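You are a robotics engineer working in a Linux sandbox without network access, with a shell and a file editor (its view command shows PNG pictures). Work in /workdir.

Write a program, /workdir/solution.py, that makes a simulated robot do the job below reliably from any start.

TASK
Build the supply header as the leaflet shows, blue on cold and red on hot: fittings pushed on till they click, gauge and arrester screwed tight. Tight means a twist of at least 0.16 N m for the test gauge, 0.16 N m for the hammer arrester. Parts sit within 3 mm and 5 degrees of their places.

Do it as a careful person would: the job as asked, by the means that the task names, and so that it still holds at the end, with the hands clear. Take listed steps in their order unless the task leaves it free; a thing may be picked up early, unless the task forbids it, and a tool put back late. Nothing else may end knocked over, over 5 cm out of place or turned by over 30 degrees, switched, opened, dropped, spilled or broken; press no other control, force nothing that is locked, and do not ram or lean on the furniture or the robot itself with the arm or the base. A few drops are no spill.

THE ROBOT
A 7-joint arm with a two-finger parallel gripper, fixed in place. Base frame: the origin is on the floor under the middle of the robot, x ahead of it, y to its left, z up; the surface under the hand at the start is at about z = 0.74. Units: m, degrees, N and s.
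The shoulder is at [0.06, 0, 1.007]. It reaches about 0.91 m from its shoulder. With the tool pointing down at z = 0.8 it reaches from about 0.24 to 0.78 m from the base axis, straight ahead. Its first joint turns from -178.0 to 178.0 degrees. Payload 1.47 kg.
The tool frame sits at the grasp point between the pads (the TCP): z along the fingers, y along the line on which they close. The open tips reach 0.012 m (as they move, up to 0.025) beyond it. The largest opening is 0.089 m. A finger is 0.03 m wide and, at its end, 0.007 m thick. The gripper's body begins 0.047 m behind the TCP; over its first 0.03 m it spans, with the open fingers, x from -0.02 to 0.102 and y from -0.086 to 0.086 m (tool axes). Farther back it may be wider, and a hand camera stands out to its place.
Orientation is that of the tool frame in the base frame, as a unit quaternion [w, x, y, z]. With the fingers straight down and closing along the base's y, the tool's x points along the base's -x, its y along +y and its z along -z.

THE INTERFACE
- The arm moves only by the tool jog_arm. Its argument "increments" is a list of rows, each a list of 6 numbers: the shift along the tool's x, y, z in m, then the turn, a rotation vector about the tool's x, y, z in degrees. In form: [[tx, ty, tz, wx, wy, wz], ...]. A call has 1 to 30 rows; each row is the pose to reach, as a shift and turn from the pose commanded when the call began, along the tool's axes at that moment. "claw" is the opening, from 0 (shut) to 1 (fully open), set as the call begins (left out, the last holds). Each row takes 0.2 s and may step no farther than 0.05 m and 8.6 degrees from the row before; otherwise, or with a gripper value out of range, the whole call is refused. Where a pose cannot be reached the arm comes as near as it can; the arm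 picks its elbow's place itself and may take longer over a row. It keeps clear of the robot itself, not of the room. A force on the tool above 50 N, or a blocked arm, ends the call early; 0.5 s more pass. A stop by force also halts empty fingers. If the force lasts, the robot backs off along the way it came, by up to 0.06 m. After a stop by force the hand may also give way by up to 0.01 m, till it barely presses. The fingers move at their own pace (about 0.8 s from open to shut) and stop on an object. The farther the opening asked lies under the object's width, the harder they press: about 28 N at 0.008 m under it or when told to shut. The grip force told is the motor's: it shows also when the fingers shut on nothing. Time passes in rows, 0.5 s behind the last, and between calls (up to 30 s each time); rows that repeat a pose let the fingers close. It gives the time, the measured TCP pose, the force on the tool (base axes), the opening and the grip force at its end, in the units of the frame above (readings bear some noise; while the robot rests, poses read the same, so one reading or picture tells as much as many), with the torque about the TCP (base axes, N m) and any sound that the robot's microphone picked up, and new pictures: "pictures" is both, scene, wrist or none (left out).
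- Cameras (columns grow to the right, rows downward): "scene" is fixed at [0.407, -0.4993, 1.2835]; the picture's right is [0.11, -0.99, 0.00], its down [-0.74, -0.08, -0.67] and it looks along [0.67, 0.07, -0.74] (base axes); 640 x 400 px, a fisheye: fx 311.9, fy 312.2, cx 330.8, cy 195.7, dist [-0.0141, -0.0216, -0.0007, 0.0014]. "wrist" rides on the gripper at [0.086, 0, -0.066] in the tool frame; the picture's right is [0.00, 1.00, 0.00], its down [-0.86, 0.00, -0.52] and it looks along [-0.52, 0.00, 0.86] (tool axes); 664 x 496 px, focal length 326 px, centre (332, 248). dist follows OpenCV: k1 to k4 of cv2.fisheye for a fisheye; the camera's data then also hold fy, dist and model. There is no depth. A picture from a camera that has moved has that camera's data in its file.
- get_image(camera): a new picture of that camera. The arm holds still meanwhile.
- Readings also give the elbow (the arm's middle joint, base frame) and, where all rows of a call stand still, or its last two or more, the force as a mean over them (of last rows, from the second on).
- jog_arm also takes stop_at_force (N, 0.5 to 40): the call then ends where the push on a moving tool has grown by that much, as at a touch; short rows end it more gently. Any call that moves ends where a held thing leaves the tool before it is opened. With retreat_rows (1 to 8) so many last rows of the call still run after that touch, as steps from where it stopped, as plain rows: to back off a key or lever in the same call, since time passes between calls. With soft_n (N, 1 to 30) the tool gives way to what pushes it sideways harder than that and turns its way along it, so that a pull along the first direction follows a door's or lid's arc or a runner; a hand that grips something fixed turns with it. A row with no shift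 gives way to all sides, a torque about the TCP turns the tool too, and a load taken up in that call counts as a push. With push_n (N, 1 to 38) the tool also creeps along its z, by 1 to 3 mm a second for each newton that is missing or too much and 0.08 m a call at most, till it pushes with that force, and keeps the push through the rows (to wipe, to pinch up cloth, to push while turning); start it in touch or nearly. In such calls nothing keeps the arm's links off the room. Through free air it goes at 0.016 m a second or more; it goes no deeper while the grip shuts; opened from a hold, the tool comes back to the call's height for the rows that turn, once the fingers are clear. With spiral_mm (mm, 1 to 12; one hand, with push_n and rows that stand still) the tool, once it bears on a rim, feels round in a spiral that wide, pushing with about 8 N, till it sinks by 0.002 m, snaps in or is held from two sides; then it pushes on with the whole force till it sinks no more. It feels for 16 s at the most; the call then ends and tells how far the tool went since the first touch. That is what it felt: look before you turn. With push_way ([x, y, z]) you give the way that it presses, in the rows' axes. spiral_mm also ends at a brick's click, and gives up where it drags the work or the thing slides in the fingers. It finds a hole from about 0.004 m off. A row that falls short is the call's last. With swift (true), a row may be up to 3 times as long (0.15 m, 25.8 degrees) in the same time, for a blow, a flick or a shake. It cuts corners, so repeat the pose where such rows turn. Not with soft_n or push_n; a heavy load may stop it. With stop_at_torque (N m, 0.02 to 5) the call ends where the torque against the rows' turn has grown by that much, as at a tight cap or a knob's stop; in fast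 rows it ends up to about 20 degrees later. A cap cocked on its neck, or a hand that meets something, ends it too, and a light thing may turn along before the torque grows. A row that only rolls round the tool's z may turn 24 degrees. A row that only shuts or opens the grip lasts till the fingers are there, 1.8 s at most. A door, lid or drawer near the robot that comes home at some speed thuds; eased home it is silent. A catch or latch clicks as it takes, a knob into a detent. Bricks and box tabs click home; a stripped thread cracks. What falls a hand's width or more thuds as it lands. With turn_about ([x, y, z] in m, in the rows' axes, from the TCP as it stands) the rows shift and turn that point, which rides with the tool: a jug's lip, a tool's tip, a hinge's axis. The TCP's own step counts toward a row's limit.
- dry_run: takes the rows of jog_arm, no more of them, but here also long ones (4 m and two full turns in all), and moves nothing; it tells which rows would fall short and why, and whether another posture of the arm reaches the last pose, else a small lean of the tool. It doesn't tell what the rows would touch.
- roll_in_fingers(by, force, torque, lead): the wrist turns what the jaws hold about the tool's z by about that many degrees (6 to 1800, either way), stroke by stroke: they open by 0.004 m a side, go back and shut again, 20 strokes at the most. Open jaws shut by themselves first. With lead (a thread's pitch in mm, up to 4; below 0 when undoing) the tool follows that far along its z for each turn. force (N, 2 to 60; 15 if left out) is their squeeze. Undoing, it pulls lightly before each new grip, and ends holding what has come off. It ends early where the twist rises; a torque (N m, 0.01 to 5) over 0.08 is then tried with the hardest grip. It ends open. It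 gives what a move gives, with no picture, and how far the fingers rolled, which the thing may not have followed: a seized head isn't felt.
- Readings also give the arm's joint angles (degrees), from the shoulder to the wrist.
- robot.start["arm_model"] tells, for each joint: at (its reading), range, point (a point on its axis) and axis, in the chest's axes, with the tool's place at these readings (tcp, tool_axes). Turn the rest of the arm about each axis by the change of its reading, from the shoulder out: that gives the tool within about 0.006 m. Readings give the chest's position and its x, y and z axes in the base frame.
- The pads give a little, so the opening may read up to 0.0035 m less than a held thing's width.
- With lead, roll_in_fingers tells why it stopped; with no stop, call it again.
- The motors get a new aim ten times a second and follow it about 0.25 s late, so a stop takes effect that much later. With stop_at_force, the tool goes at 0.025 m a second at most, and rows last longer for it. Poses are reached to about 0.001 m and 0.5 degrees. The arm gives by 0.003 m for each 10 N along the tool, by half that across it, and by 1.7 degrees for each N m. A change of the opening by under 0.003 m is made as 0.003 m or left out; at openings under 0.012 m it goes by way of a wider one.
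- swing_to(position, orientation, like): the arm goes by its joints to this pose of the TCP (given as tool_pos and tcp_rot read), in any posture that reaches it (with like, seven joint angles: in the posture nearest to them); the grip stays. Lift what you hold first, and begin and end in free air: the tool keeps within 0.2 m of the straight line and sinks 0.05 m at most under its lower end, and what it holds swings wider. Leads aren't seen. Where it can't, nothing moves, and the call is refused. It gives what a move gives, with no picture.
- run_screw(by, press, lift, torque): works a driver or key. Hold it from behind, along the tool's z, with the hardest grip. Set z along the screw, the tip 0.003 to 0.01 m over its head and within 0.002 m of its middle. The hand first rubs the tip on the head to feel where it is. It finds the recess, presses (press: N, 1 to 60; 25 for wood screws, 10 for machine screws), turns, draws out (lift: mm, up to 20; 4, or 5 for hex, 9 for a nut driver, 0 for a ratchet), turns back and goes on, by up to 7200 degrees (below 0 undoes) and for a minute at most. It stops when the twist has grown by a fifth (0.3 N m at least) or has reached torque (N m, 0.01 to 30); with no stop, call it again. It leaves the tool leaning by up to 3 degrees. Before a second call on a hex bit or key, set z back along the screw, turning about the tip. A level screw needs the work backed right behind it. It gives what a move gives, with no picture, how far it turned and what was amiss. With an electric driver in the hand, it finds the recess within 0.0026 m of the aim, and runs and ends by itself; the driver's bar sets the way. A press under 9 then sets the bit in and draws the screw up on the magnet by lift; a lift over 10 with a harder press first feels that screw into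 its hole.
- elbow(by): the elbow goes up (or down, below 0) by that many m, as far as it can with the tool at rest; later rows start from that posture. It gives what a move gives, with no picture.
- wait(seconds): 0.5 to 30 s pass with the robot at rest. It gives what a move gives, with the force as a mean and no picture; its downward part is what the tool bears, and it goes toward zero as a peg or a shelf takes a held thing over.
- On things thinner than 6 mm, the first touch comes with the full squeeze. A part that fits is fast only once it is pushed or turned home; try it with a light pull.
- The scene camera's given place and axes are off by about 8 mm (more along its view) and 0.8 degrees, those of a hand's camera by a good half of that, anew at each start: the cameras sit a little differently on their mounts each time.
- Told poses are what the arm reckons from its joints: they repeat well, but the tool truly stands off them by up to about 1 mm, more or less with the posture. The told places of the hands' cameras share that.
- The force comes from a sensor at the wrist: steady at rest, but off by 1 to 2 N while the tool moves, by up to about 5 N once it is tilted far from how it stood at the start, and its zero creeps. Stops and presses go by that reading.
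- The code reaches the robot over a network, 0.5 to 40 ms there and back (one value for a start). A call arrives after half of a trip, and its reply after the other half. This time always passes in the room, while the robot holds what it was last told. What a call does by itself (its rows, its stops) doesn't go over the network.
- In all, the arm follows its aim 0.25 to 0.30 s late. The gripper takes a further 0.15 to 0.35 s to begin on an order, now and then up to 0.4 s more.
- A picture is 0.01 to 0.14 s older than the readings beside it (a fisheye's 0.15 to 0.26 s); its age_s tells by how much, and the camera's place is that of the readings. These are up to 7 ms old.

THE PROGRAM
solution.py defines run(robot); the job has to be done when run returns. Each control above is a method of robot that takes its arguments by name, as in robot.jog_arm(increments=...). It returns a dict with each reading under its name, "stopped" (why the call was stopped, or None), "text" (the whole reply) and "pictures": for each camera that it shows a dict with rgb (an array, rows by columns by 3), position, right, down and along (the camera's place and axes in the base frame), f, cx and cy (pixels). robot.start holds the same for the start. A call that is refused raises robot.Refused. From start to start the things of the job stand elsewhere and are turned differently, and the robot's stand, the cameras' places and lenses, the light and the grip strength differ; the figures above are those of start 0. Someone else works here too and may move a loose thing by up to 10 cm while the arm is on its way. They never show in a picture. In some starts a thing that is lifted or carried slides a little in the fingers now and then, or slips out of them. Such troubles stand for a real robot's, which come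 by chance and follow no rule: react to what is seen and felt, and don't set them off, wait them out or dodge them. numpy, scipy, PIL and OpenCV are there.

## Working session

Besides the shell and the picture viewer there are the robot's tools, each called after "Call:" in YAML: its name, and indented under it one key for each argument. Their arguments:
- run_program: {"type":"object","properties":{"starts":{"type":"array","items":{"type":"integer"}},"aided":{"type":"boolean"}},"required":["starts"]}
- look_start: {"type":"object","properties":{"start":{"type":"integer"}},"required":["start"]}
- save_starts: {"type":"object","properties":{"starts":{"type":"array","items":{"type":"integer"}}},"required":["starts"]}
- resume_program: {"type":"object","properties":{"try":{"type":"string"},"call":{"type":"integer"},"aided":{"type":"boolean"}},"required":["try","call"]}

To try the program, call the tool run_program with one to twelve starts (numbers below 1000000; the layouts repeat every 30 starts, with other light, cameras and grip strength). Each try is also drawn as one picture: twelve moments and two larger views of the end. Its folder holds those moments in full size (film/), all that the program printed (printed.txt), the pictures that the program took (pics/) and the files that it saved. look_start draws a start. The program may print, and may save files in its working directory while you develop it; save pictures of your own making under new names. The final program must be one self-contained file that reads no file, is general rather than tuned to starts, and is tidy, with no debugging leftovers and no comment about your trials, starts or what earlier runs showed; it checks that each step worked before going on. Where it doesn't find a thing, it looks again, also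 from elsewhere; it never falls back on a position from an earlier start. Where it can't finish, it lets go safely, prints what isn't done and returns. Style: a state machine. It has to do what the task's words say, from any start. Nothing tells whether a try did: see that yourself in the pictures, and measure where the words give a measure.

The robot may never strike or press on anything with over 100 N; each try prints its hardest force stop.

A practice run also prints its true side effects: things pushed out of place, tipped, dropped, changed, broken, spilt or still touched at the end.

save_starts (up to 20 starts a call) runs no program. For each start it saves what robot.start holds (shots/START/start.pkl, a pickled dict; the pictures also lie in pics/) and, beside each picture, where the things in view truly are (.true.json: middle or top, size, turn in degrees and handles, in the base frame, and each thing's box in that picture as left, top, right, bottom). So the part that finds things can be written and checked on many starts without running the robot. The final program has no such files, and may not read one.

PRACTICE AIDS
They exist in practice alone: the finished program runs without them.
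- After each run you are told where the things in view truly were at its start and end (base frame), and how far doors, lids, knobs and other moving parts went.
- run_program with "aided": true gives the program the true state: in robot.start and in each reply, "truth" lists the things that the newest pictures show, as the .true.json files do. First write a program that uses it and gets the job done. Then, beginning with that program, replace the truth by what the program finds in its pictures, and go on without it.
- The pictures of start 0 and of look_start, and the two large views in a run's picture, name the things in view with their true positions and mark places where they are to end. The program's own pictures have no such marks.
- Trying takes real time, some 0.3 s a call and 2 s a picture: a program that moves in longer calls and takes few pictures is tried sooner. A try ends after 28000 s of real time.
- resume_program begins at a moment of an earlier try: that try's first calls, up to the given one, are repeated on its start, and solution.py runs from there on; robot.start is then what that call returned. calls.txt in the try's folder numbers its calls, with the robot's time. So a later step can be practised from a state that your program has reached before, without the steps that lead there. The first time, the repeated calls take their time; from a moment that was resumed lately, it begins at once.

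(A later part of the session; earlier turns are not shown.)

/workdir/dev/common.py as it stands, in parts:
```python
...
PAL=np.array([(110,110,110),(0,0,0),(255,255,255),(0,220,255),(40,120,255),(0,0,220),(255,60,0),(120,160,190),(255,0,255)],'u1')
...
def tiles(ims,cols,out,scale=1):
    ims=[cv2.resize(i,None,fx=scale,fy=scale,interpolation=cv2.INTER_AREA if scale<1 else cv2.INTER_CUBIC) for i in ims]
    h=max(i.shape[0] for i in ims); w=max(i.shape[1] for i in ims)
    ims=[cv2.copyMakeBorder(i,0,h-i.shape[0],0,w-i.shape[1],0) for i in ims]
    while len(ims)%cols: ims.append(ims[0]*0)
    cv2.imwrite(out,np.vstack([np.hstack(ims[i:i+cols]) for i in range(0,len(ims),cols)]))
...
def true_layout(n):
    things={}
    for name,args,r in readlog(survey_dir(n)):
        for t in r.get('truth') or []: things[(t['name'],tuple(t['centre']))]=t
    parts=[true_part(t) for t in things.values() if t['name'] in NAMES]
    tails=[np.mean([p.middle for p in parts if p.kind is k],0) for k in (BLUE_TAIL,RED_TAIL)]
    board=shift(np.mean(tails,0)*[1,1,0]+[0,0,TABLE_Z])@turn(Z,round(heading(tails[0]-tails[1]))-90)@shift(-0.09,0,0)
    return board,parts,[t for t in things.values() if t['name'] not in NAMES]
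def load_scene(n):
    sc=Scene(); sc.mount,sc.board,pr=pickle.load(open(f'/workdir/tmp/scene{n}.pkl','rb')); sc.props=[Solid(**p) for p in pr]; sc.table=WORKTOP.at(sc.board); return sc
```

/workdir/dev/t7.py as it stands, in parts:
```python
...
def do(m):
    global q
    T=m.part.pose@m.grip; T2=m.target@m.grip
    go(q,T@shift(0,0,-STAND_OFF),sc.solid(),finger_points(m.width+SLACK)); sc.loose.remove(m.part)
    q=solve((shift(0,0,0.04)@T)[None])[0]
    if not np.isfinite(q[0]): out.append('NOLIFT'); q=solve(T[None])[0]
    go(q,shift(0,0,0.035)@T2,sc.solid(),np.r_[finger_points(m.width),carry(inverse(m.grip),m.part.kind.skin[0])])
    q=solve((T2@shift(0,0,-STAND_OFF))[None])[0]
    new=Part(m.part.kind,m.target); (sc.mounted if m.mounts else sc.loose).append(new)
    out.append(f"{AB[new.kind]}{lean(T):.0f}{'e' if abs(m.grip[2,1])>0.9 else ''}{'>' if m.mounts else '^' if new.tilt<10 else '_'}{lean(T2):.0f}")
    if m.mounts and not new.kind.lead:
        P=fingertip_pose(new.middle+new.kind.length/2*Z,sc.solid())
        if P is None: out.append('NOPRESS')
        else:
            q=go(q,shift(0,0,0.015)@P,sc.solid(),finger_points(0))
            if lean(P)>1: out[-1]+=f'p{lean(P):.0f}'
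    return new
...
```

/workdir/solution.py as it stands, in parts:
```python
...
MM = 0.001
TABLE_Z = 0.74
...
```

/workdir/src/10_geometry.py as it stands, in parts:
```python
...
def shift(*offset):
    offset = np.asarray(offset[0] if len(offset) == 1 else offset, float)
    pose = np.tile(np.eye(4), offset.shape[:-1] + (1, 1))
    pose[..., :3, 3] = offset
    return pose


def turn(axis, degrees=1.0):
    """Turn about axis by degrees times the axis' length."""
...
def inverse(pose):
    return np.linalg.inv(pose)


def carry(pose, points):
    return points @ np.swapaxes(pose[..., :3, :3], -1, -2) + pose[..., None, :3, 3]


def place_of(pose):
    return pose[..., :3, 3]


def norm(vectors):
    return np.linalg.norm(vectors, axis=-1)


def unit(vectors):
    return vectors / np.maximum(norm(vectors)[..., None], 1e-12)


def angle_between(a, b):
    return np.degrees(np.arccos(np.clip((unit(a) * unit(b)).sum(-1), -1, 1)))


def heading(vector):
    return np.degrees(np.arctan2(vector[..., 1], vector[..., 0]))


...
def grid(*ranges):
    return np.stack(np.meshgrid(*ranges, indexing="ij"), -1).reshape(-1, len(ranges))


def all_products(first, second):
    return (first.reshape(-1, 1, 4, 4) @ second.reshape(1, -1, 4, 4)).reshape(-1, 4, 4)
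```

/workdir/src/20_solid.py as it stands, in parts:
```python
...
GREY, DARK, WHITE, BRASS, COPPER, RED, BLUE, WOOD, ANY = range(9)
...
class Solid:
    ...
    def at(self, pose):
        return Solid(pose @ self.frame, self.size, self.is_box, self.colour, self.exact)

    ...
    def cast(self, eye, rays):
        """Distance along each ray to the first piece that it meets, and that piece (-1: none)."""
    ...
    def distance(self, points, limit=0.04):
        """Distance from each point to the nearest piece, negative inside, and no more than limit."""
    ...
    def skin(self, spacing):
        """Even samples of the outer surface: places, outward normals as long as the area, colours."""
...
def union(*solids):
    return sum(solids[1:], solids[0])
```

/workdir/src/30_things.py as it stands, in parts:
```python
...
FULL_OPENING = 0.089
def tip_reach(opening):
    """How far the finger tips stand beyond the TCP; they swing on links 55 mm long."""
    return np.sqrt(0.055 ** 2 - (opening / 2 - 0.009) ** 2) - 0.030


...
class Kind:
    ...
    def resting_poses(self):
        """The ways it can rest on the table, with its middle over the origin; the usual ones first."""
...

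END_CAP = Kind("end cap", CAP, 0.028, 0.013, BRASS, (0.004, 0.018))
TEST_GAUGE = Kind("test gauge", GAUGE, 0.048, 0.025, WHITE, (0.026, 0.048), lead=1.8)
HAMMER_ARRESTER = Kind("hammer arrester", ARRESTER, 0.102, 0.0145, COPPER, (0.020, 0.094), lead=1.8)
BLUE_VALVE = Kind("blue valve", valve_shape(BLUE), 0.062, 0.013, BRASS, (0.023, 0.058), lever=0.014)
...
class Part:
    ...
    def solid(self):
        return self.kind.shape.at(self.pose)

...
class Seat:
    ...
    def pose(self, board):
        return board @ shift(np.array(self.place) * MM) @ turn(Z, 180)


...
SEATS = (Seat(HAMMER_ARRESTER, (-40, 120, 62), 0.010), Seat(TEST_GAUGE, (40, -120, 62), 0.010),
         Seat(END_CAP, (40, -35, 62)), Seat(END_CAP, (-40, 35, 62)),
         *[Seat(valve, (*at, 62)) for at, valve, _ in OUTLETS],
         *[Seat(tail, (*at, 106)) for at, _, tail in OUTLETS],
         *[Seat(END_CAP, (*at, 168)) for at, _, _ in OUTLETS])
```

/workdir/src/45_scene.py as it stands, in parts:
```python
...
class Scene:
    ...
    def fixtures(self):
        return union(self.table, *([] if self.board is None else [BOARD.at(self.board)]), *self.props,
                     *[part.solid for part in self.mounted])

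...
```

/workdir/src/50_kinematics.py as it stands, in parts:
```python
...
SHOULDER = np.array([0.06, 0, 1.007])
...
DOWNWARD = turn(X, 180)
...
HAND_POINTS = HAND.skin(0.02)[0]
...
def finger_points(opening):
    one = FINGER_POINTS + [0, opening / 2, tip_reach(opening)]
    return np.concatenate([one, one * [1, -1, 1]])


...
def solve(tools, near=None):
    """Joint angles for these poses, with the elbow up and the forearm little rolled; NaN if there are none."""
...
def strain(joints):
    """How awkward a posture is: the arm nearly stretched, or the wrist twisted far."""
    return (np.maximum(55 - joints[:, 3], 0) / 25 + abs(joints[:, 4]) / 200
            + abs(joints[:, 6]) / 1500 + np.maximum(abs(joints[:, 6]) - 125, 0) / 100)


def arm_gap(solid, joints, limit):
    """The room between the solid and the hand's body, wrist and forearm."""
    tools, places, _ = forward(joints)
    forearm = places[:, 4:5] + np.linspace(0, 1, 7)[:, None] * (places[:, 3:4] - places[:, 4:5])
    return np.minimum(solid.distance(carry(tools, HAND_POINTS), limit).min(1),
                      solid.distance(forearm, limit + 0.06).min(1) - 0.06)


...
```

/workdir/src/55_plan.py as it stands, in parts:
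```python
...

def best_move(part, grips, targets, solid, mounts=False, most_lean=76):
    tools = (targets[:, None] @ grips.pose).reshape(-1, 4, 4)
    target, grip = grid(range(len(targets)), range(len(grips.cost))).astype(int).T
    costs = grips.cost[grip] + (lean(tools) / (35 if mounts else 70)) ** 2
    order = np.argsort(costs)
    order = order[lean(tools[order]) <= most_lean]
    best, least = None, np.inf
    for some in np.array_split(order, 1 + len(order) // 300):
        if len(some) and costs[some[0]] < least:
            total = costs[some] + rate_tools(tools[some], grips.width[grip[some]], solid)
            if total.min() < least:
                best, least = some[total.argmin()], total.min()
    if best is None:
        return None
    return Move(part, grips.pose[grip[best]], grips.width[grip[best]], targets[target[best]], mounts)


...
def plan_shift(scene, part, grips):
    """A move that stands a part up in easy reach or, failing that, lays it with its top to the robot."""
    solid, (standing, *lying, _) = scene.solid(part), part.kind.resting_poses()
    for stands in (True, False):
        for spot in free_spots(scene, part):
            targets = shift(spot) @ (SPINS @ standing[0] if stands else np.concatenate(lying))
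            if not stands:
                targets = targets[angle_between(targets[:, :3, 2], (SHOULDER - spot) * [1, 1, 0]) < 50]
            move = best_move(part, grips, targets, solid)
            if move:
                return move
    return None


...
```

```bash
cd /workdir; export OMP_NUM_THREADS=1 OPENBLAS_NUM_THREADS=1; python - <<'E'
import re
s=open('src/55_plan.py').read()
s=s.replace('''failing that, lays it with its top to the robot."""''','''failing that, lays it there with its top outward."""''')
s=s.replace("angle_between(targets[:, :3, 2], (SHOULDER - spot) * [1, 1, 0]) < 50]","angle_between(targets[:, :3, 2], (spot - SHOULDER) * [1, 1, 0]) < 65]")
s=s.replace("mounts=False, most_lean=76)","mounts=False, most_lean=61)")
open('src/55_plan.py','w').write(s)
E
cd dev; (python t7.py $(seq 0 2 29) > ../tmp/p0.txt 2>&1 &) ; python t7.py $(seq 1 2 29) > ../tmp/p1.txt 2>&1; sleep 20; cat ../tmp/p0.txt ../tmp/p1.txt | sort -n
```

```text
0 12 A4_15 A45^45 A0>0 G0>0 c15>15 c0>0 v0_0 v45^45 v0>0 v30^60 v0>0 v0_0 v0_0 v45^45 v0>0 v0_0 v30^60 v0>0 t0>0 t0>0 t15>15 t30>30 c0>0 c0>0 c15>15 c0>0
1 12 A16_21 A30^60 A0>0 G15^15 G0>0 c0>0 c0>0 v30^60 v0>0 v0_0 v30^60 v0>0 v30^60 v0>0 v30^60 v0>0 t15>15 t30>30 t0>0 t0>0 c0>0 c15>15 c0>0 c0>0
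2 10 A45^45 A0>0 G0>0 c0>0 c0>0 v45^45 v0>0 FAIL blue valve[0.779 0.411 0.753] v0_0 v30^60 v0>0 v0_0 v30^60 v0>0 t15>15 t15>15 t15>15 t15>15 c0>0 c0>0 c0>0 c0>0
3 10 PARK c0^0 A30^60 A0>0 G0>0 c15>15 c15>15 v30^60 v30>30 v15_15 v0_0 v0_0 v0_0 LOOP v0_0 v30^60 v0>0 v0_0 v0_0 v0_0 v0_0 LOOP t15>15 t15>15 t0>0 t0>0 c0>0 c0>0 c0>0 c15>15
4 9 PARK c30^30 FAIL hammer arrester[0.839 0.235 0.754] G15^15 G0>0 c30>30 c0>0 v45^45 v30>30p10 v30^60 v0>0p10 v15_15 v11e_11 v30^60 v0>0 v45^45 v0>0 t30>30p10 t45>45p10 t0>0 t15>15 c15>15p10 c15>15p10 c0>0 c0>0
5 10 PARK c45^45 A32^60 A0>0 G0>0 c30>30 c0>0 v4e_4 v0_0 v0_0 v0_0 LOOP v0_0 v0_0 v0_0 v0_0 LOOP v11e_11 v30^60 v0>0 FAIL red valve[ 0.863 -0.19   0.753] t15>15 t30>30 t0>0 t0>0 c0>0p10 c0>0 c15>15 c15>15
6 10 A45^45 A0>0 G0>0 c15>15 c0>0 v15_15 v30^60 v0>0 v15_15 v30^60 v0>0 v30^60 v0>0 v0_0 v30^60 v0>0 t0>0 t0>0 t15>15 t30>30 c0>0 c0>0 c15>15 c15>15
7 10 PARK FAIL blue valve[0.837 0.352 0.753] A45^45 A0>0 G15^15 G0>0 c0>0 c0>0 v11e_11 v30^60 v0>0 FAIL blue valve[0.837 0.352 0.753] v30^60 v0>0 v0_0 v30^60 v0>0 t15>15 t15>15 t15>15 t15>15 c0>0 c0>0 c15>15 c0>0
8 10 PARK FAIL hammer arrester[ 0.803 -0.269  0.754] FAIL hammer arrester[ 0.803 -0.269  0.754] G0>0 c0>0 c0>0 v0_0 v30^60 v30>30 v30^60 v0>0 v0_0 v30^60 v0>0 v0_0 v30^60 v0>0 t15>15 t15>15 t0>0 t0>0 c0>0 c15>15 c15>15 c30>30
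9 11 A4_15 A45^45 A0>0 G0>0 c0>0 c15>15 v0_0 v0_0 v45^45 v0>0 v30^60 v0>0 v15_15 v0_0 v30^60 v0>0 v30^60 v0>0 t15>15 t15>15 t15>15 t15>15 c0>0 c0>0 c0>0 c0>0
10 10 PARK FAIL blue valve[0.693 0.283 0.753] A4_15 A45^45 A0>0 G0>0 c15>15 NOROUTE c0>0 v0_0 v30^60 v0>0 FAIL blue valve[0.693 0.283 0.753] v0>0 v30^60 v0>0 t15>15 t15>15 t0>0 t0>0 c30>30 c0>0 c0>0 c45^45 c0>0
11 13 A45^45 A0>0 G0>0 c0>0 c0>0 v30^60 v0>0 v30^60 v0>0 v0>0 v45^45 v0>0 t15>15 t15>15 t15>15 t15>15 c45^45 c0>0 c0>0 c15>15 c30>30
12 13 PARK FAIL end cap[0.711 0.283 0.754] A4_15 A45^45 A0>0 G0>0 c15>15 c0>0 v0_0 v30^60 v0>0 v30^60 v0>0 v30^60 v0>0 v15_15 v30^60 v0>0 t30>30p10 t30>30 t0>0 t0>0 c30>30p10 c15>15 c45^45 c0>0 FAIL end cap[0.711 0.283 0.754]
13 10 A30^60 A0>0 G0>0 c0>0 c0>0 v15_15 v0_0 v30^60 v0>0 v30^60 v0>0 v30^60 v0>0 v19e_19 v30^60 v0>0 t30>30p10 t30>30 t0>0 t0>0 c15>15p10 c15>15 c0>0 c0>0
14 15 PARK v41e_41 A45^45 A0>0 G15^15 G0>0 c15>15 c0>0 v30^60 v0>0 v30^60 v0>0 v19e_19 v30^60 v0>0 v30^60 v0>0 t15>15 t15>15 t15>15 t15>15 c0>0 c0>0 c0>0 c15>15
15 14 PARK v30_30 A30^60 A0>0 G0>0 c0>0 c0>0 v30^60 v0>0 v30^60 v0>0 v30^60 v0>0 v30^60 v0>0 t15>15 t30>30 t0>0 t0>0 c0>0 c0>0 c0>0 c0>0
16 14 PARK FAIL end cap[0.71  0.096 0.754] A45^45 A0>0 G0>0 c0>0 c0>0 v15_15 v30^60 v0>0 v15_15 v30^60 v0>0 v30^60 v0>0 v15_15 v30^60 v0>0 t30>30p10 t30>30 t0>0 t0>0 c15>15p10 c0>0 c0>0 FAIL end cap[0.71  0.096 0.754]
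17 17 A11_0 A45^45 A0>0 G0>0 c0>0 c0>0 v30^60 v0>0 v30^60 v0>0 v0_0 v30^60 v0>0 v30^60 v0>0 t0>0 t0>0 t15>15 t30>30 c15>15 c0>0 c45^45 c0>0 c0>0
18 15 A4_15 A45^45 A0>0 G0>0 c15>15 c0>0 v0_0 v30^60 v15>15 v30^60 v0>0 v30^60 v0>0 v30^60 v0>0 t15>15 t15>15 t15>15 t15>15 c0>0 c0>0 c0>0 c0>0
19 14 A32_30 A30^60 A0>0 G0>0 c0>0 c30>30 v30_30 v4e_4 v30^60 v0>0 v30^60 v0>0 v0_0 v30^60 v0>0 v30^60 v0>0 t30>30p10 t30>30 t0>0 t0>0 c0>0p10 c0>0 c0>0 c15>15
20 11 A4_15 A45^45 A0>0 G0>0 c0>0 c15>15 v30^60 v0>0 v45^45 v0>0 v15_15 v0_0 v0_0 v0_0 LOOP v0_0 v0_0 v0_0 v0_0 LOOP t15>15 t15>15 t15>15 t15>15 c0>0 c0>0 c0>0 c0>0
21 12 A32^60 A0>0 G15^15 G0>0 c0>0 c0>0 v15_15 v19e_19 v30^60 v0>0 v30^60 v0>0 v0_0 v45^45 v0>0 v30^60 v0>0 t15>15 t30>30 t0>0 t0>0 c15>15p10 c0>0 c0>0 c15>15
22 13 A16_21 A30^60 A0>0 G0>0 c0>0 c15>15 v0_0 v30^60 v0>0 v15_15 v30^60 v0>0 v0_0 v15_15 v30^60 v0>0 v30^60 v0>0 t15>15 t15>15 t15>15 t15>15 c0>0 c0>0 c0>0 c30>30
23 11 A45^45 A0>0 G0>0 c15>15 c0>0 v0_0 v30^60 v0>0 v30^60 v0>0 v30^60 v0>0 FAIL red valve[ 0.809 -0.322  0.753] t15>15 t15>15 t15>15 t15>15 c0>0 c0>0 c0>0 c0>0
24 15 PARK FAIL end cap[0.711 0.256 0.754] A30^60 A0>0 G30^30 G0>0 c15>15 c0>0 v45>45 v11e_11 v30^60 v0>0 v30^60 v0>0 v30^60 v0>0 t15>15 t30>30 t0>0 t0>0 c30>30p10 c0>0 c0>0 FAIL end cap[0.711 0.256 0.754]
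25 11 A30^60 A0>0 G0>0 c0>0 c0>0 v15_15 v30^60 v0>0 v30^60 v0>0 v15_15 v45^45 v0>0 v30^60 v0>0 t15>15 t15>15 t15>15 t15>15 c0>0 c15>15 c0>0 c15>15
26 11 PARK FAIL blue valve[0.852 0.336 0.753] A45^45 A0>0 G0>0 c0>0 c0>0 v30^60 v0>0 FAIL blue valve[0.852 0.336 0.753] v30^60 v0>0 v15_15 v0_0 v0_0 v0_0 LOOP t15>15 t15>15 t15>15 t15>15 c15>15 c0>0 c0>0 c0>0
27 14 PARK FAIL end cap[0.661 0.182 0.754] A4_15 A45^45 A0>0 G0>0 c0>0 c0>0 v0_0 v45^45 v0>0 v30^60 v0>0 v30_30 v30^60 v0>0 v15_15 v30^60 v0>0 t15>15 t15>15 t15>15 t15>15 c0>0 c0>0 c0>0 FAIL end cap[0.661 0.182 0.754]
28 12 A30^60 A0>0 G15^15 G0>0 c0>0 c0>0 v15_15 v30^60 v0>0 v30^60 v0>0 v30^60 v0>0 v0_0 v30^60 v0>0 t30>30p10 t30>30 t0>0 t0>0 NOROUTE NOROUTE c15>15p10 c45^45 c0>0 c0>0 c0>0
29 11 PARK FAIL end cap[0.711 0.165 0.754] A11_0 A30^60 A0>0 G0>0 c0>0 c15>15 v0_0 v0_0 v30^60 v0>0 v30^60 v0>0 v4e_4 v30^60 v0>0 v30^60 v0>0 t15>15 t15>15 t0>0 t0>0 c15>15 c0>0 c0>0 FAIL end cap[0.711 0.165 0.754]
```

```bash
cd /workdir/dev; export OMP_NUM_THREADS=1 OPENBLAS_NUM_THREADS=1; cat >> common.py <<'E'
def topview(solid,centre,size=0.3,px=300,label=''):
    """view from above, robot at the bottom"""
    t=np.linspace(size/2,-size/2,px); g=grid(t,t); eye=np.r_[centre[:2],30.]
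    rays=unit(np.c_[g+centre[:2],np.full(len(g),TABLE_Z)]-eye); d,piece=solid.cast(eye,rays)
    im=np.ascontiguousarray(PAL[np.where(piece<0,0,solid.colour[piece])].reshape(px,px,3))
    r=unit((SHOULDER-centre)[:2]); cv2.arrowedLine(im,(px//2,px//2),(int(px/2-r[1]*px*0.3),int(px/2-r[0]*px*0.3)),(0,255,0),1)
    cv2.putText(im,label,(3,14),0,0.5,(0,255,0),1); return im
E
cat > t8.py <<'E'
from common import *
C=[(2,.779,.411),(4,.839,.235),(5,.863,-.19),(7,.837,.352),(8,.803,-.269),(10,.693,.283),(12,.711,.283),(23,.809,-.322),(26,.852,.336),(27,.661,.182),(19,.868,-.107),(20,.785,-.022)]
ims=[]
for n,x,y in C:
    sc=load_scene(n); sc.loose=true_layout(n)[1]
    ims.append(topview(sc.solid(),np.array([x,y,0]),label=f'{n} r={np.hypot(x-.06,y):.3f}'))
tiles(ims,4,'../tmp/a.png')
E
python t8.py
```

```text
(no output)
```

View /workdir/tmp/a.png

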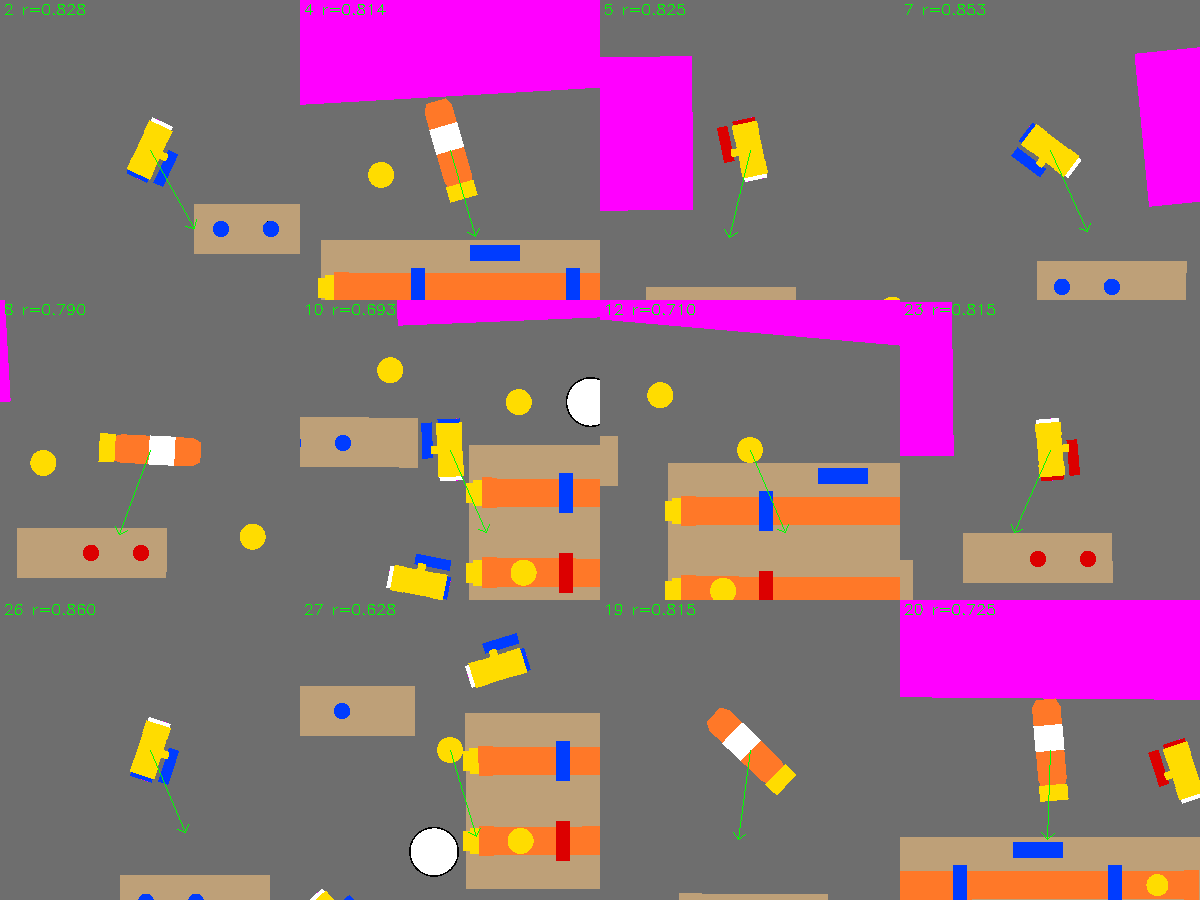

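```bash
cd /workdir; export OMP_NUM_THREADS=1 OPENBLAS_NUM_THREADS=1; cat > src/55_plan.py <<'E'
# ---------------------------------------------------------------- choosing grips

SLACK = 0.012        # how much wider than a part the jaws open to take it or let it go
STAND_OFF = 0.07     # how far back from a grip the hand looks at the part
SPINS = turn(Z, np.arange(0, 360, 15.0))


@dataclass
class Grips:
    """Ways to hold a part: the tool's pose in the part's frame, the width between the pads, and what
    speaks against each. Once rated for a part where it is, also the tool's pose and opening there."""
    pose: np.ndarray
    width: np.ndarray
    cost: np.ndarray
    tool: np.ndarray
    opening: np.ndarray

    def only(self, which):
        return Grips(*(field[which] for field in vars(self).values()))


@cache
def side_grips(kind, tilt_step=15):
    """Grips with the pads on a part's sides, the tool leaning by any angle to its axis."""
    low, high = kind.span
    side, tilt, across, height = grid((0, 90, 180, 270) if kind.lever else (0,), np.arange(-180, 180, tilt_step),
                                      np.arange(-4, 5) * 0.0025, np.arange(low - 0.006, high + 0.012, 0.005)).T
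    lever = kind.lever * (side % 180 > 0)
    width = 2 * kind.radius + lever
    tips = shift(np.c_[lever / 2, 0 * lever, height]) @ turn(Z, side) @ shift(np.outer(across, X))
    tips = tips @ turn(Y, tilt) @ DOWNWARD
    poses = tips @ shift(np.outer(-tip_reach(width), Z))
    heights = np.arange(low, high, MM)
    x, _, z = np.moveaxis(carry(inverse(tips), np.outer(heights, Z)), -1, 0)
    on_pad = (abs(x) < 0.013) & (z < -0.002) & (z > -0.034)
    held = on_pad.sum(1) * MM
    middle, aside = ((on_pad * values).sum(1) * MM / np.maximum(held, MM) for values in (heights, x))
    cost = 0.8 * np.maximum(1 - held / min(high - low, 0.024), 0) + 3 * middle + 40 * abs(aside)
    cost += 8 * abs(middle - kind.length / 2) * abs(np.sin(np.radians(tilt)))
    grips = Grips(poses, width, cost, poses, width + SLACK).only(held > 0.007)
    fits = kind.shape.distance(carry(grips.pose, HAND_POINTS), 0.01).min(1) > 0.008
    return grips.only(fits & (carry(inverse(grips.pose), kind.skin[0])[..., 2].min(1) > -0.038))


@cache
def end_grips(kind):
    """Grips with the pads on a part's two ends."""
    across, depth = grid((0, -0.004, 0.004, -0.008, 0.008), (0.009, 0.005, 0.001, -0.003)).T
    spins = all_products(turn(Z, np.arange(0, 360, 7.5)), turn(X, [90, -90]))
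    poses = shift(0, 0, kind.length / 2) @ all_products(
        spins, shift(np.c_[across, 0 * depth, depth - tip_reach(kind.length)]))
    width, cost = np.full(len(poses), kind.length), np.tile(1 + 30 * abs(across) - 40 * depth, len(spins))
    return Grips(poses, width, cost, poses, width + SLACK).only(width + SLACK < FULL_OPENING)


def lean(tools):
    return angle_between(tools[..., :3, 2], -Z)


def rate_tools(tools, widths, openings, solid):
    """What speaks against having the hand at each of these poses round a part; inf where it can't be."""
    costs, sizes = np.full(len(tools), np.inf), np.broadcast_to(np.c_[widths, openings], (len(tools), 2))
    for width, opening in np.unique(sizes, axis=0):
        points = finger_points(opening) + (tip_reach(width) - tip_reach(opening)) * Z
        some = np.flatnonzero((sizes == (width, opening)).all(1) & (lean(tools) < 62))
        some = some[carry(tools[some], points)[..., 2].min(1, initial=9) > TABLE_Z + 1.8 * MM]
        fingers_gap = solid.only(solid.colour != GREY).distance(carry(tools[some], points), 0.012).min(1)
        some, fingers_gap = some[fingers_gap > 1.5 * MM], fingers_gap[fingers_gap > 1.5 * MM]
        joints = solve(tools[some])
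        some, fingers_gap, joints = (a[np.isfinite(joints[:, 0])] for a in (some, fingers_gap, joints))
        backed, body_gap = solve(tools[some] @ shift(0, 0, -STAND_OFF)), arm_gap(solid, joints, 0.025)
        cost = np.maximum(strain(joints), strain(backed)) + (1 - fingers_gap / 0.012) ** 2 + (1 - body_gap / 0.025) ** 2
        costs[some] = np.where(np.isfinite(cost) & (body_gap > 0.005), cost, np.inf)
    return costs


def placed(grips, part, spins):
    """These grips, spun about the part's axis in each way that leaves the jaws about level."""
    grips = grips.only(np.repeat(np.arange(len(grips.cost)), len(spins)))
    grips.pose = np.tile(spins, (len(grips.cost) // len(spins), 1, 1)) @ grips.pose
    grips.tool = part.pose @ grips.pose
    grips.cost = grips.cost + (lean(grips.tool) / 90) ** 2 + 2 * abs(grips.tool[:, 2, 1])
    return grips.only((abs(grips.tool[:, 2, 1]) < 0.3) & (lean(grips.tool) < 62))


def square_grips(part, tilt_step=15):
    spins = SPINS if not part.kind.lever else turn(Z, [0.0] if part.tilt < 45 else [0.0, -11, 11])
    return placed(side_grips(part.kind, tilt_step), part, spins)


def rough_grips(part):
    """Grips for fetching a lying part that can't be taken squarely: by its ends, or askew, so that
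    the closing jaws turn it on the table."""
    sets = [placed(end_grips(part.kind), part, SPINS[:1])]
    for skew in (0, -15, 15, -30, 30, -42, 42):
        grips = square_grips(part, 7.5)
        pivots = shift(carry(grips.tool, np.array([[0, 0, 0.015]]))[:, 0])
        grips.tool = pivots @ turn(Z, skew) @ inverse(pivots) @ grips.tool
        grips.opening = np.minimum(grips.opening + abs(skew) * 0.0008, FULL_OPENING)
        grips.cost = grips.cost + abs(skew) / 25
        sets.append(grips)
    return Grips(*map(np.concatenate, zip(*(vars(grips).values() for grips in sets))))


def usable(grips, solid, enough=400):
    """The best of these grips for which the hand has room and reach."""
    grips = grips.only(np.argsort(grips.cost))
    extra = np.full(len(grips.cost), np.inf)
    for some in np.array_split(np.arange(len(extra)), 1 + len(extra) // 1000):
        if np.isfinite(extra).sum() < enough:
            extra[some] = rate_tools(grips.tool[some], grips.width[some], grips.opening[some], solid)
    grips.cost = grips.cost + extra
    return grips.only(np.isfinite(extra))


@dataclass
class Move:
    """To take a part with this grip and bring it to this pose, on its seat or on the table."""
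    part: Part
    grip: Grips
    target: np.ndarray
    mounts: bool


def best_move(part, grips, targets, solid, mounts=False):
    tools = (targets[:, None] @ grips.pose).reshape(-1, 4, 4)
    target, grip = grid(range(len(targets)), range(len(grips.cost))).astype(int).T
    costs = grips.cost[grip] + (lean(tools) / (35 if mounts else 70)) ** 2
    order = np.argsort(costs)
    order = order[lean(tools[order]) < 62]
    best, least = None, np.inf
    for some in np.array_split(order[:4000], 1 + len(order[:4000]) // 400):
        if len(some) and costs[some[0]] < least:
            widths = grips.width[grip[some]]
            total = costs[some] + rate_tools(tools[some], widths, widths + SLACK, solid)
            if total.min() < least:
                best, least = some[total.argmin()], total.min()
    return None if best is None else Move(part, grips.only(grip[best]), targets[target[best]], mounts)


def free_spots(scene, part):
    """Clear places in easy reach for putting a part down, the best first."""
    spots = carry(scene.board, grid(np.arange(-0.28, 0.0, 0.02), np.arange(-0.5, 0.51, 0.02), [0]))
    spots = spots[abs(norm((spots - SHOULDER)[:, :2]) - 0.48) < 0.14]
    solid = scene.solid(part)
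    solid = solid.only(place_of(solid.frame)[:, 2] > TABLE_Z)
    room = solid.distance(spots + 0.02 * Z, 0.12)
    merit = room - 0.12 * norm(spots - part.middle) - 0.2 * abs(norm((spots - SHOULDER)[:, :2]) - 0.5)
    merit[room < 0.05] = -np.inf
    for _ in range(4):
        if np.isfinite(merit.max()):
            spot = spots[merit.argmax()]
            merit[norm(spots - spot) < 0.1] = -np.inf
            yield spot * [1, 1, 0]


def tilt_of(grips):
    return angle_between(grips.pose[..., :3, 2], -Z)


def upending(grips):
    """The grips that leave the hand over the table and its camera on top when the part stands."""
    return grips.only((tilt_of(grips) < 62) & ((grips.pose[:, 2, 0] > 0) | (tilt_of(grips) < 32)))


def possible_moves(scene, part, seat):
    """Moves that bring a part nearer to its seat, or None for each that can't be made: to mount it,
    to stand it up in easy reach, to lay it so that it can be stood up, or just to fetch it."""
    kind, solid, spots = part.kind, scene.solid(part), list(free_spots(scene, part))
    standing, *lying, _ = kind.resting_poses()
    grips = usable(upending(square_grips(part)), solid)
    if seat and part.tilt < 10:
        fit = tilt_of(grips) < (1 if kind.lead else 46 if kind.radius < 0.01 or not is_far(part) else 16)
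        fit &= (norm(grips.pose[:, :2, 3]) < 0.1 * MM) | (not kind.lead)
        fit &= grips.width > 2 * kind.radius + kind.lever - MM
        targets = seat.pose(scene.board) @ (SPINS[:1] if kind.lever else SPINS)
        yield best_move(part, grips.only(fit), targets, solid, True)
    for spot in spots:
        yield best_move(part, grips, shift(spot) @ SPINS @ standing[0], solid)
    grips = usable(square_grips(part), solid)
    for spot in spots if len(grips.cost) else ():
        for away in (0, -30, 30, -60, 60, -90, 90):
            way = shift(spot) @ turn(Z, heading(spot - SHOULDER) + 90 + away)
            targets = way @ np.array([poses[0] for poses in lying])
            move = best_move(part, grips, targets, solid)
            if move and len(usable(upending(square_grips(Part(kind, move.target))), solid, 1).cost):
                yield move
    if 45 < part.tilt < 135:
        grips = usable(rough_grips(part), solid, 50)
    for spot in spots:
        yield best_move(part, grips, shift(spot) @ SPINS @ shift(-part.middle * [1, 1, 0]) @ part.pose, solid)


def is_far(part):
    return norm((part.middle - SHOULDER)[:2]) > 0.63


def plan_move(scene, part, seat):
    return next(filter(None, possible_moves(scene, part, seat)), None)


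def gets_walled_in(scene, part):
    """Whether the header will be in the way of taking this part by the time that it is needed."""
    last = max(i for i, seat in enumerate(SEATS) if seat.kind is part.kind)
    header = [seat.kind.shape.at(seat.pose(scene.board)) for seat in SEATS[:last]]
    now, then = (usable(square_grips(part), union(scene.fixtures(), *more), 50).cost.min(initial=9)
                 for more in ([], header))
    return then > now + 0.7


def fingertip_pose(top, solid):
    """The tool's pose for pressing on a part's top with the shut fingers' tips, or their edge."""
    tilts = np.array([0, 10, -10, 20, -20, 30, -30])
    touches = turn(X, tilts) @ shift(np.c_[0 * tilts, 0.007 * np.sign(tilts), np.full(7, tip_reach(0))]) @ DOWNWARD
    tools = shift(top) @ all_products(SPINS, touches)
    costs = rate_tools(shift(0, 0, 0.015) @ tools, 0, 0, solid) + (lean(tools) / 20) ** 2
    return tools[costs.argmin()] if np.isfinite(costs.min()) else None


E
sed -i 's/END_CAP = Kind("end cap", CAP, 0.028, 0.013, BRASS, (0.004, 0.018))/END_CAP = Kind("end cap", CAP, 0.028, 0.013, BRASS, (0.004, 0.027))/; s/COPPER, (0.020, 0.094)/COPPER, (0.016, 0.094)/' src/30_things.py
cd dev; python - <<'E'
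s=open('t7.py').read()
s=s.replace("T=m.part.pose@m.grip; T2=m.target@m.grip","T=m.grip.tool; T2=m.target@m.grip.pose")
s=s.replace("finger_points(m.width+SLACK)","finger_points(m.grip.opening)").replace("finger_points(m.width),carry(inverse(m.grip)","finger_points(m.grip.width),carry(inverse(m.grip.pose)")
s=s.replace("{'e' if abs(m.grip[2,1])>0.9 else ''}","{'e' if abs(m.grip.pose[2,1])>0.9 else ''}{'s%d'%round((m.grip.opening-m.grip.width-SLACK)/0.0008) if m.grip.opening-m.grip.width>SLACK+1e-4 else ''}")
open('t7.py','w').write(s)
E
(python t7.py 2 4 5 7 8 > ../tmp/p0.txt 2>&1 &) ; python t7.py 10 12 23 26 27 > ../tmp/p1.txt 2>&1; sleep 20; cat ../tmp/p0.txt ../tmp/p1.txt | sort -n
```

```text
2 14 A60^30 A0>0 G0>0 c0>0 c0>0 v15_15 v30^60 v30>30 v30s30_30 v30^60 v0>0 v0_0 v30^60 v0>0 v0_0 v30^60 v0>0 t15>15 t15>15 t15>15 t15>15 c0>0 c0>0 c0>0 c0>0
4 20 PARK c30^30 PARK v15_15 A19_15 A30^60 A0>0 G30^30 G0>0 c15>15 c0>0 v60^30 v30>30p10 v30^60 v0>0p10 v0_0 v30^60 v0>0 v30^60 v0>0 t30>30p10 t45>45p10 t0>0 t15>15 c15>15p10 c15>15p10 c0>0 c0>0
5 22 PARK c45^45 A30^60 A0>0 G0>0 c0>0 c0>0 v4e_4 v0_0 v30^60 v30>30 v60^30 v0>0 v4e_4 v30^60 v0>0 v38_38 v30^60 v0>0 t15>15 t30>30 t0>0 t0>0 c0>0p10 c0>0 c15>15 c15>15
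7 17 A30^60 A0>0 G15^15 G0>0 c0>0 c0>0 v3e_3 v38s15_38 v60^30 v30>30 v30^60 v0>0 v60^30 v0>0 v0_0 v30^60 v0>0 t15>15 t15>15 t15>15 t15>15 c0>0 c0>0 c15>15 c0>0
8 15 A30s15_30 A30^60 A0>0 G0>0 c0>0 c0>0 v15_15 v30^60 v30>30 v30^60 v0>0 v15_15 v30^60 v0>0 v0_0 v30^60 v0>0 t15>15 t15>15 t0>0 t0>0 c0>0 c15>15 c15>15 c30^30 c0>0
10 21 A11_0 A30^60 A0>0 G0>0 c15>15 NOROUTE c0>0 v4e_4 v15_15 v30^60 v30>30 v30^60 v0>0 v0>0 v60^30 v0>0 t15>15 t15>15 t0>0 t0>0 c15>15 c0>0 c0>0 c45^45 c0>0
12 23 PARK c15^15 A30^60 A0>0 G0>0 c0>0 c0>0 v0_0 v30^60 v30>30 v30^60 v0>0 v60^30 v0>0 v15_15 v30^60 v0>0 t30>30p10 t30>30 t0>0 t0>0 c15>15p10 c0>0 c15>15 c45^45 c0>0
23 14 A60^30 A0>0 G0>0 c0>0 c0>0 v0_0 v30^60 v30>30 v30^60 v0>0 v30^60 v0>0 v30_30 v30^60 v0>0 t15>15 t15>15 t15>15 t15>15 c0>0 c0>0 c0>0 c0>0
26 18 A30^60 A0>0 G0>0 c0>0 c0>0 v30^60 v30>30 v37s30_37 v0_0 v30^60 v0>0 v30^60 v0>0 v15_15 v30^60 v0>0 t15>15 t15>15 t15>15 t15>15 c15>15 c0>0 c0>0 c0>0
27 12 A11_0 A30^60 A0>0 G0>0 c0>0 c0>0 v0_0 v0_0 v30^60 v30>30 v30^60 v0>0 v30_30 v30^60 v0>0 v15_15 v30^60 v0>0 t15>15 t15>15 t15>15 t15>15 c0>0 c0>0 c0>0 c0>0
```

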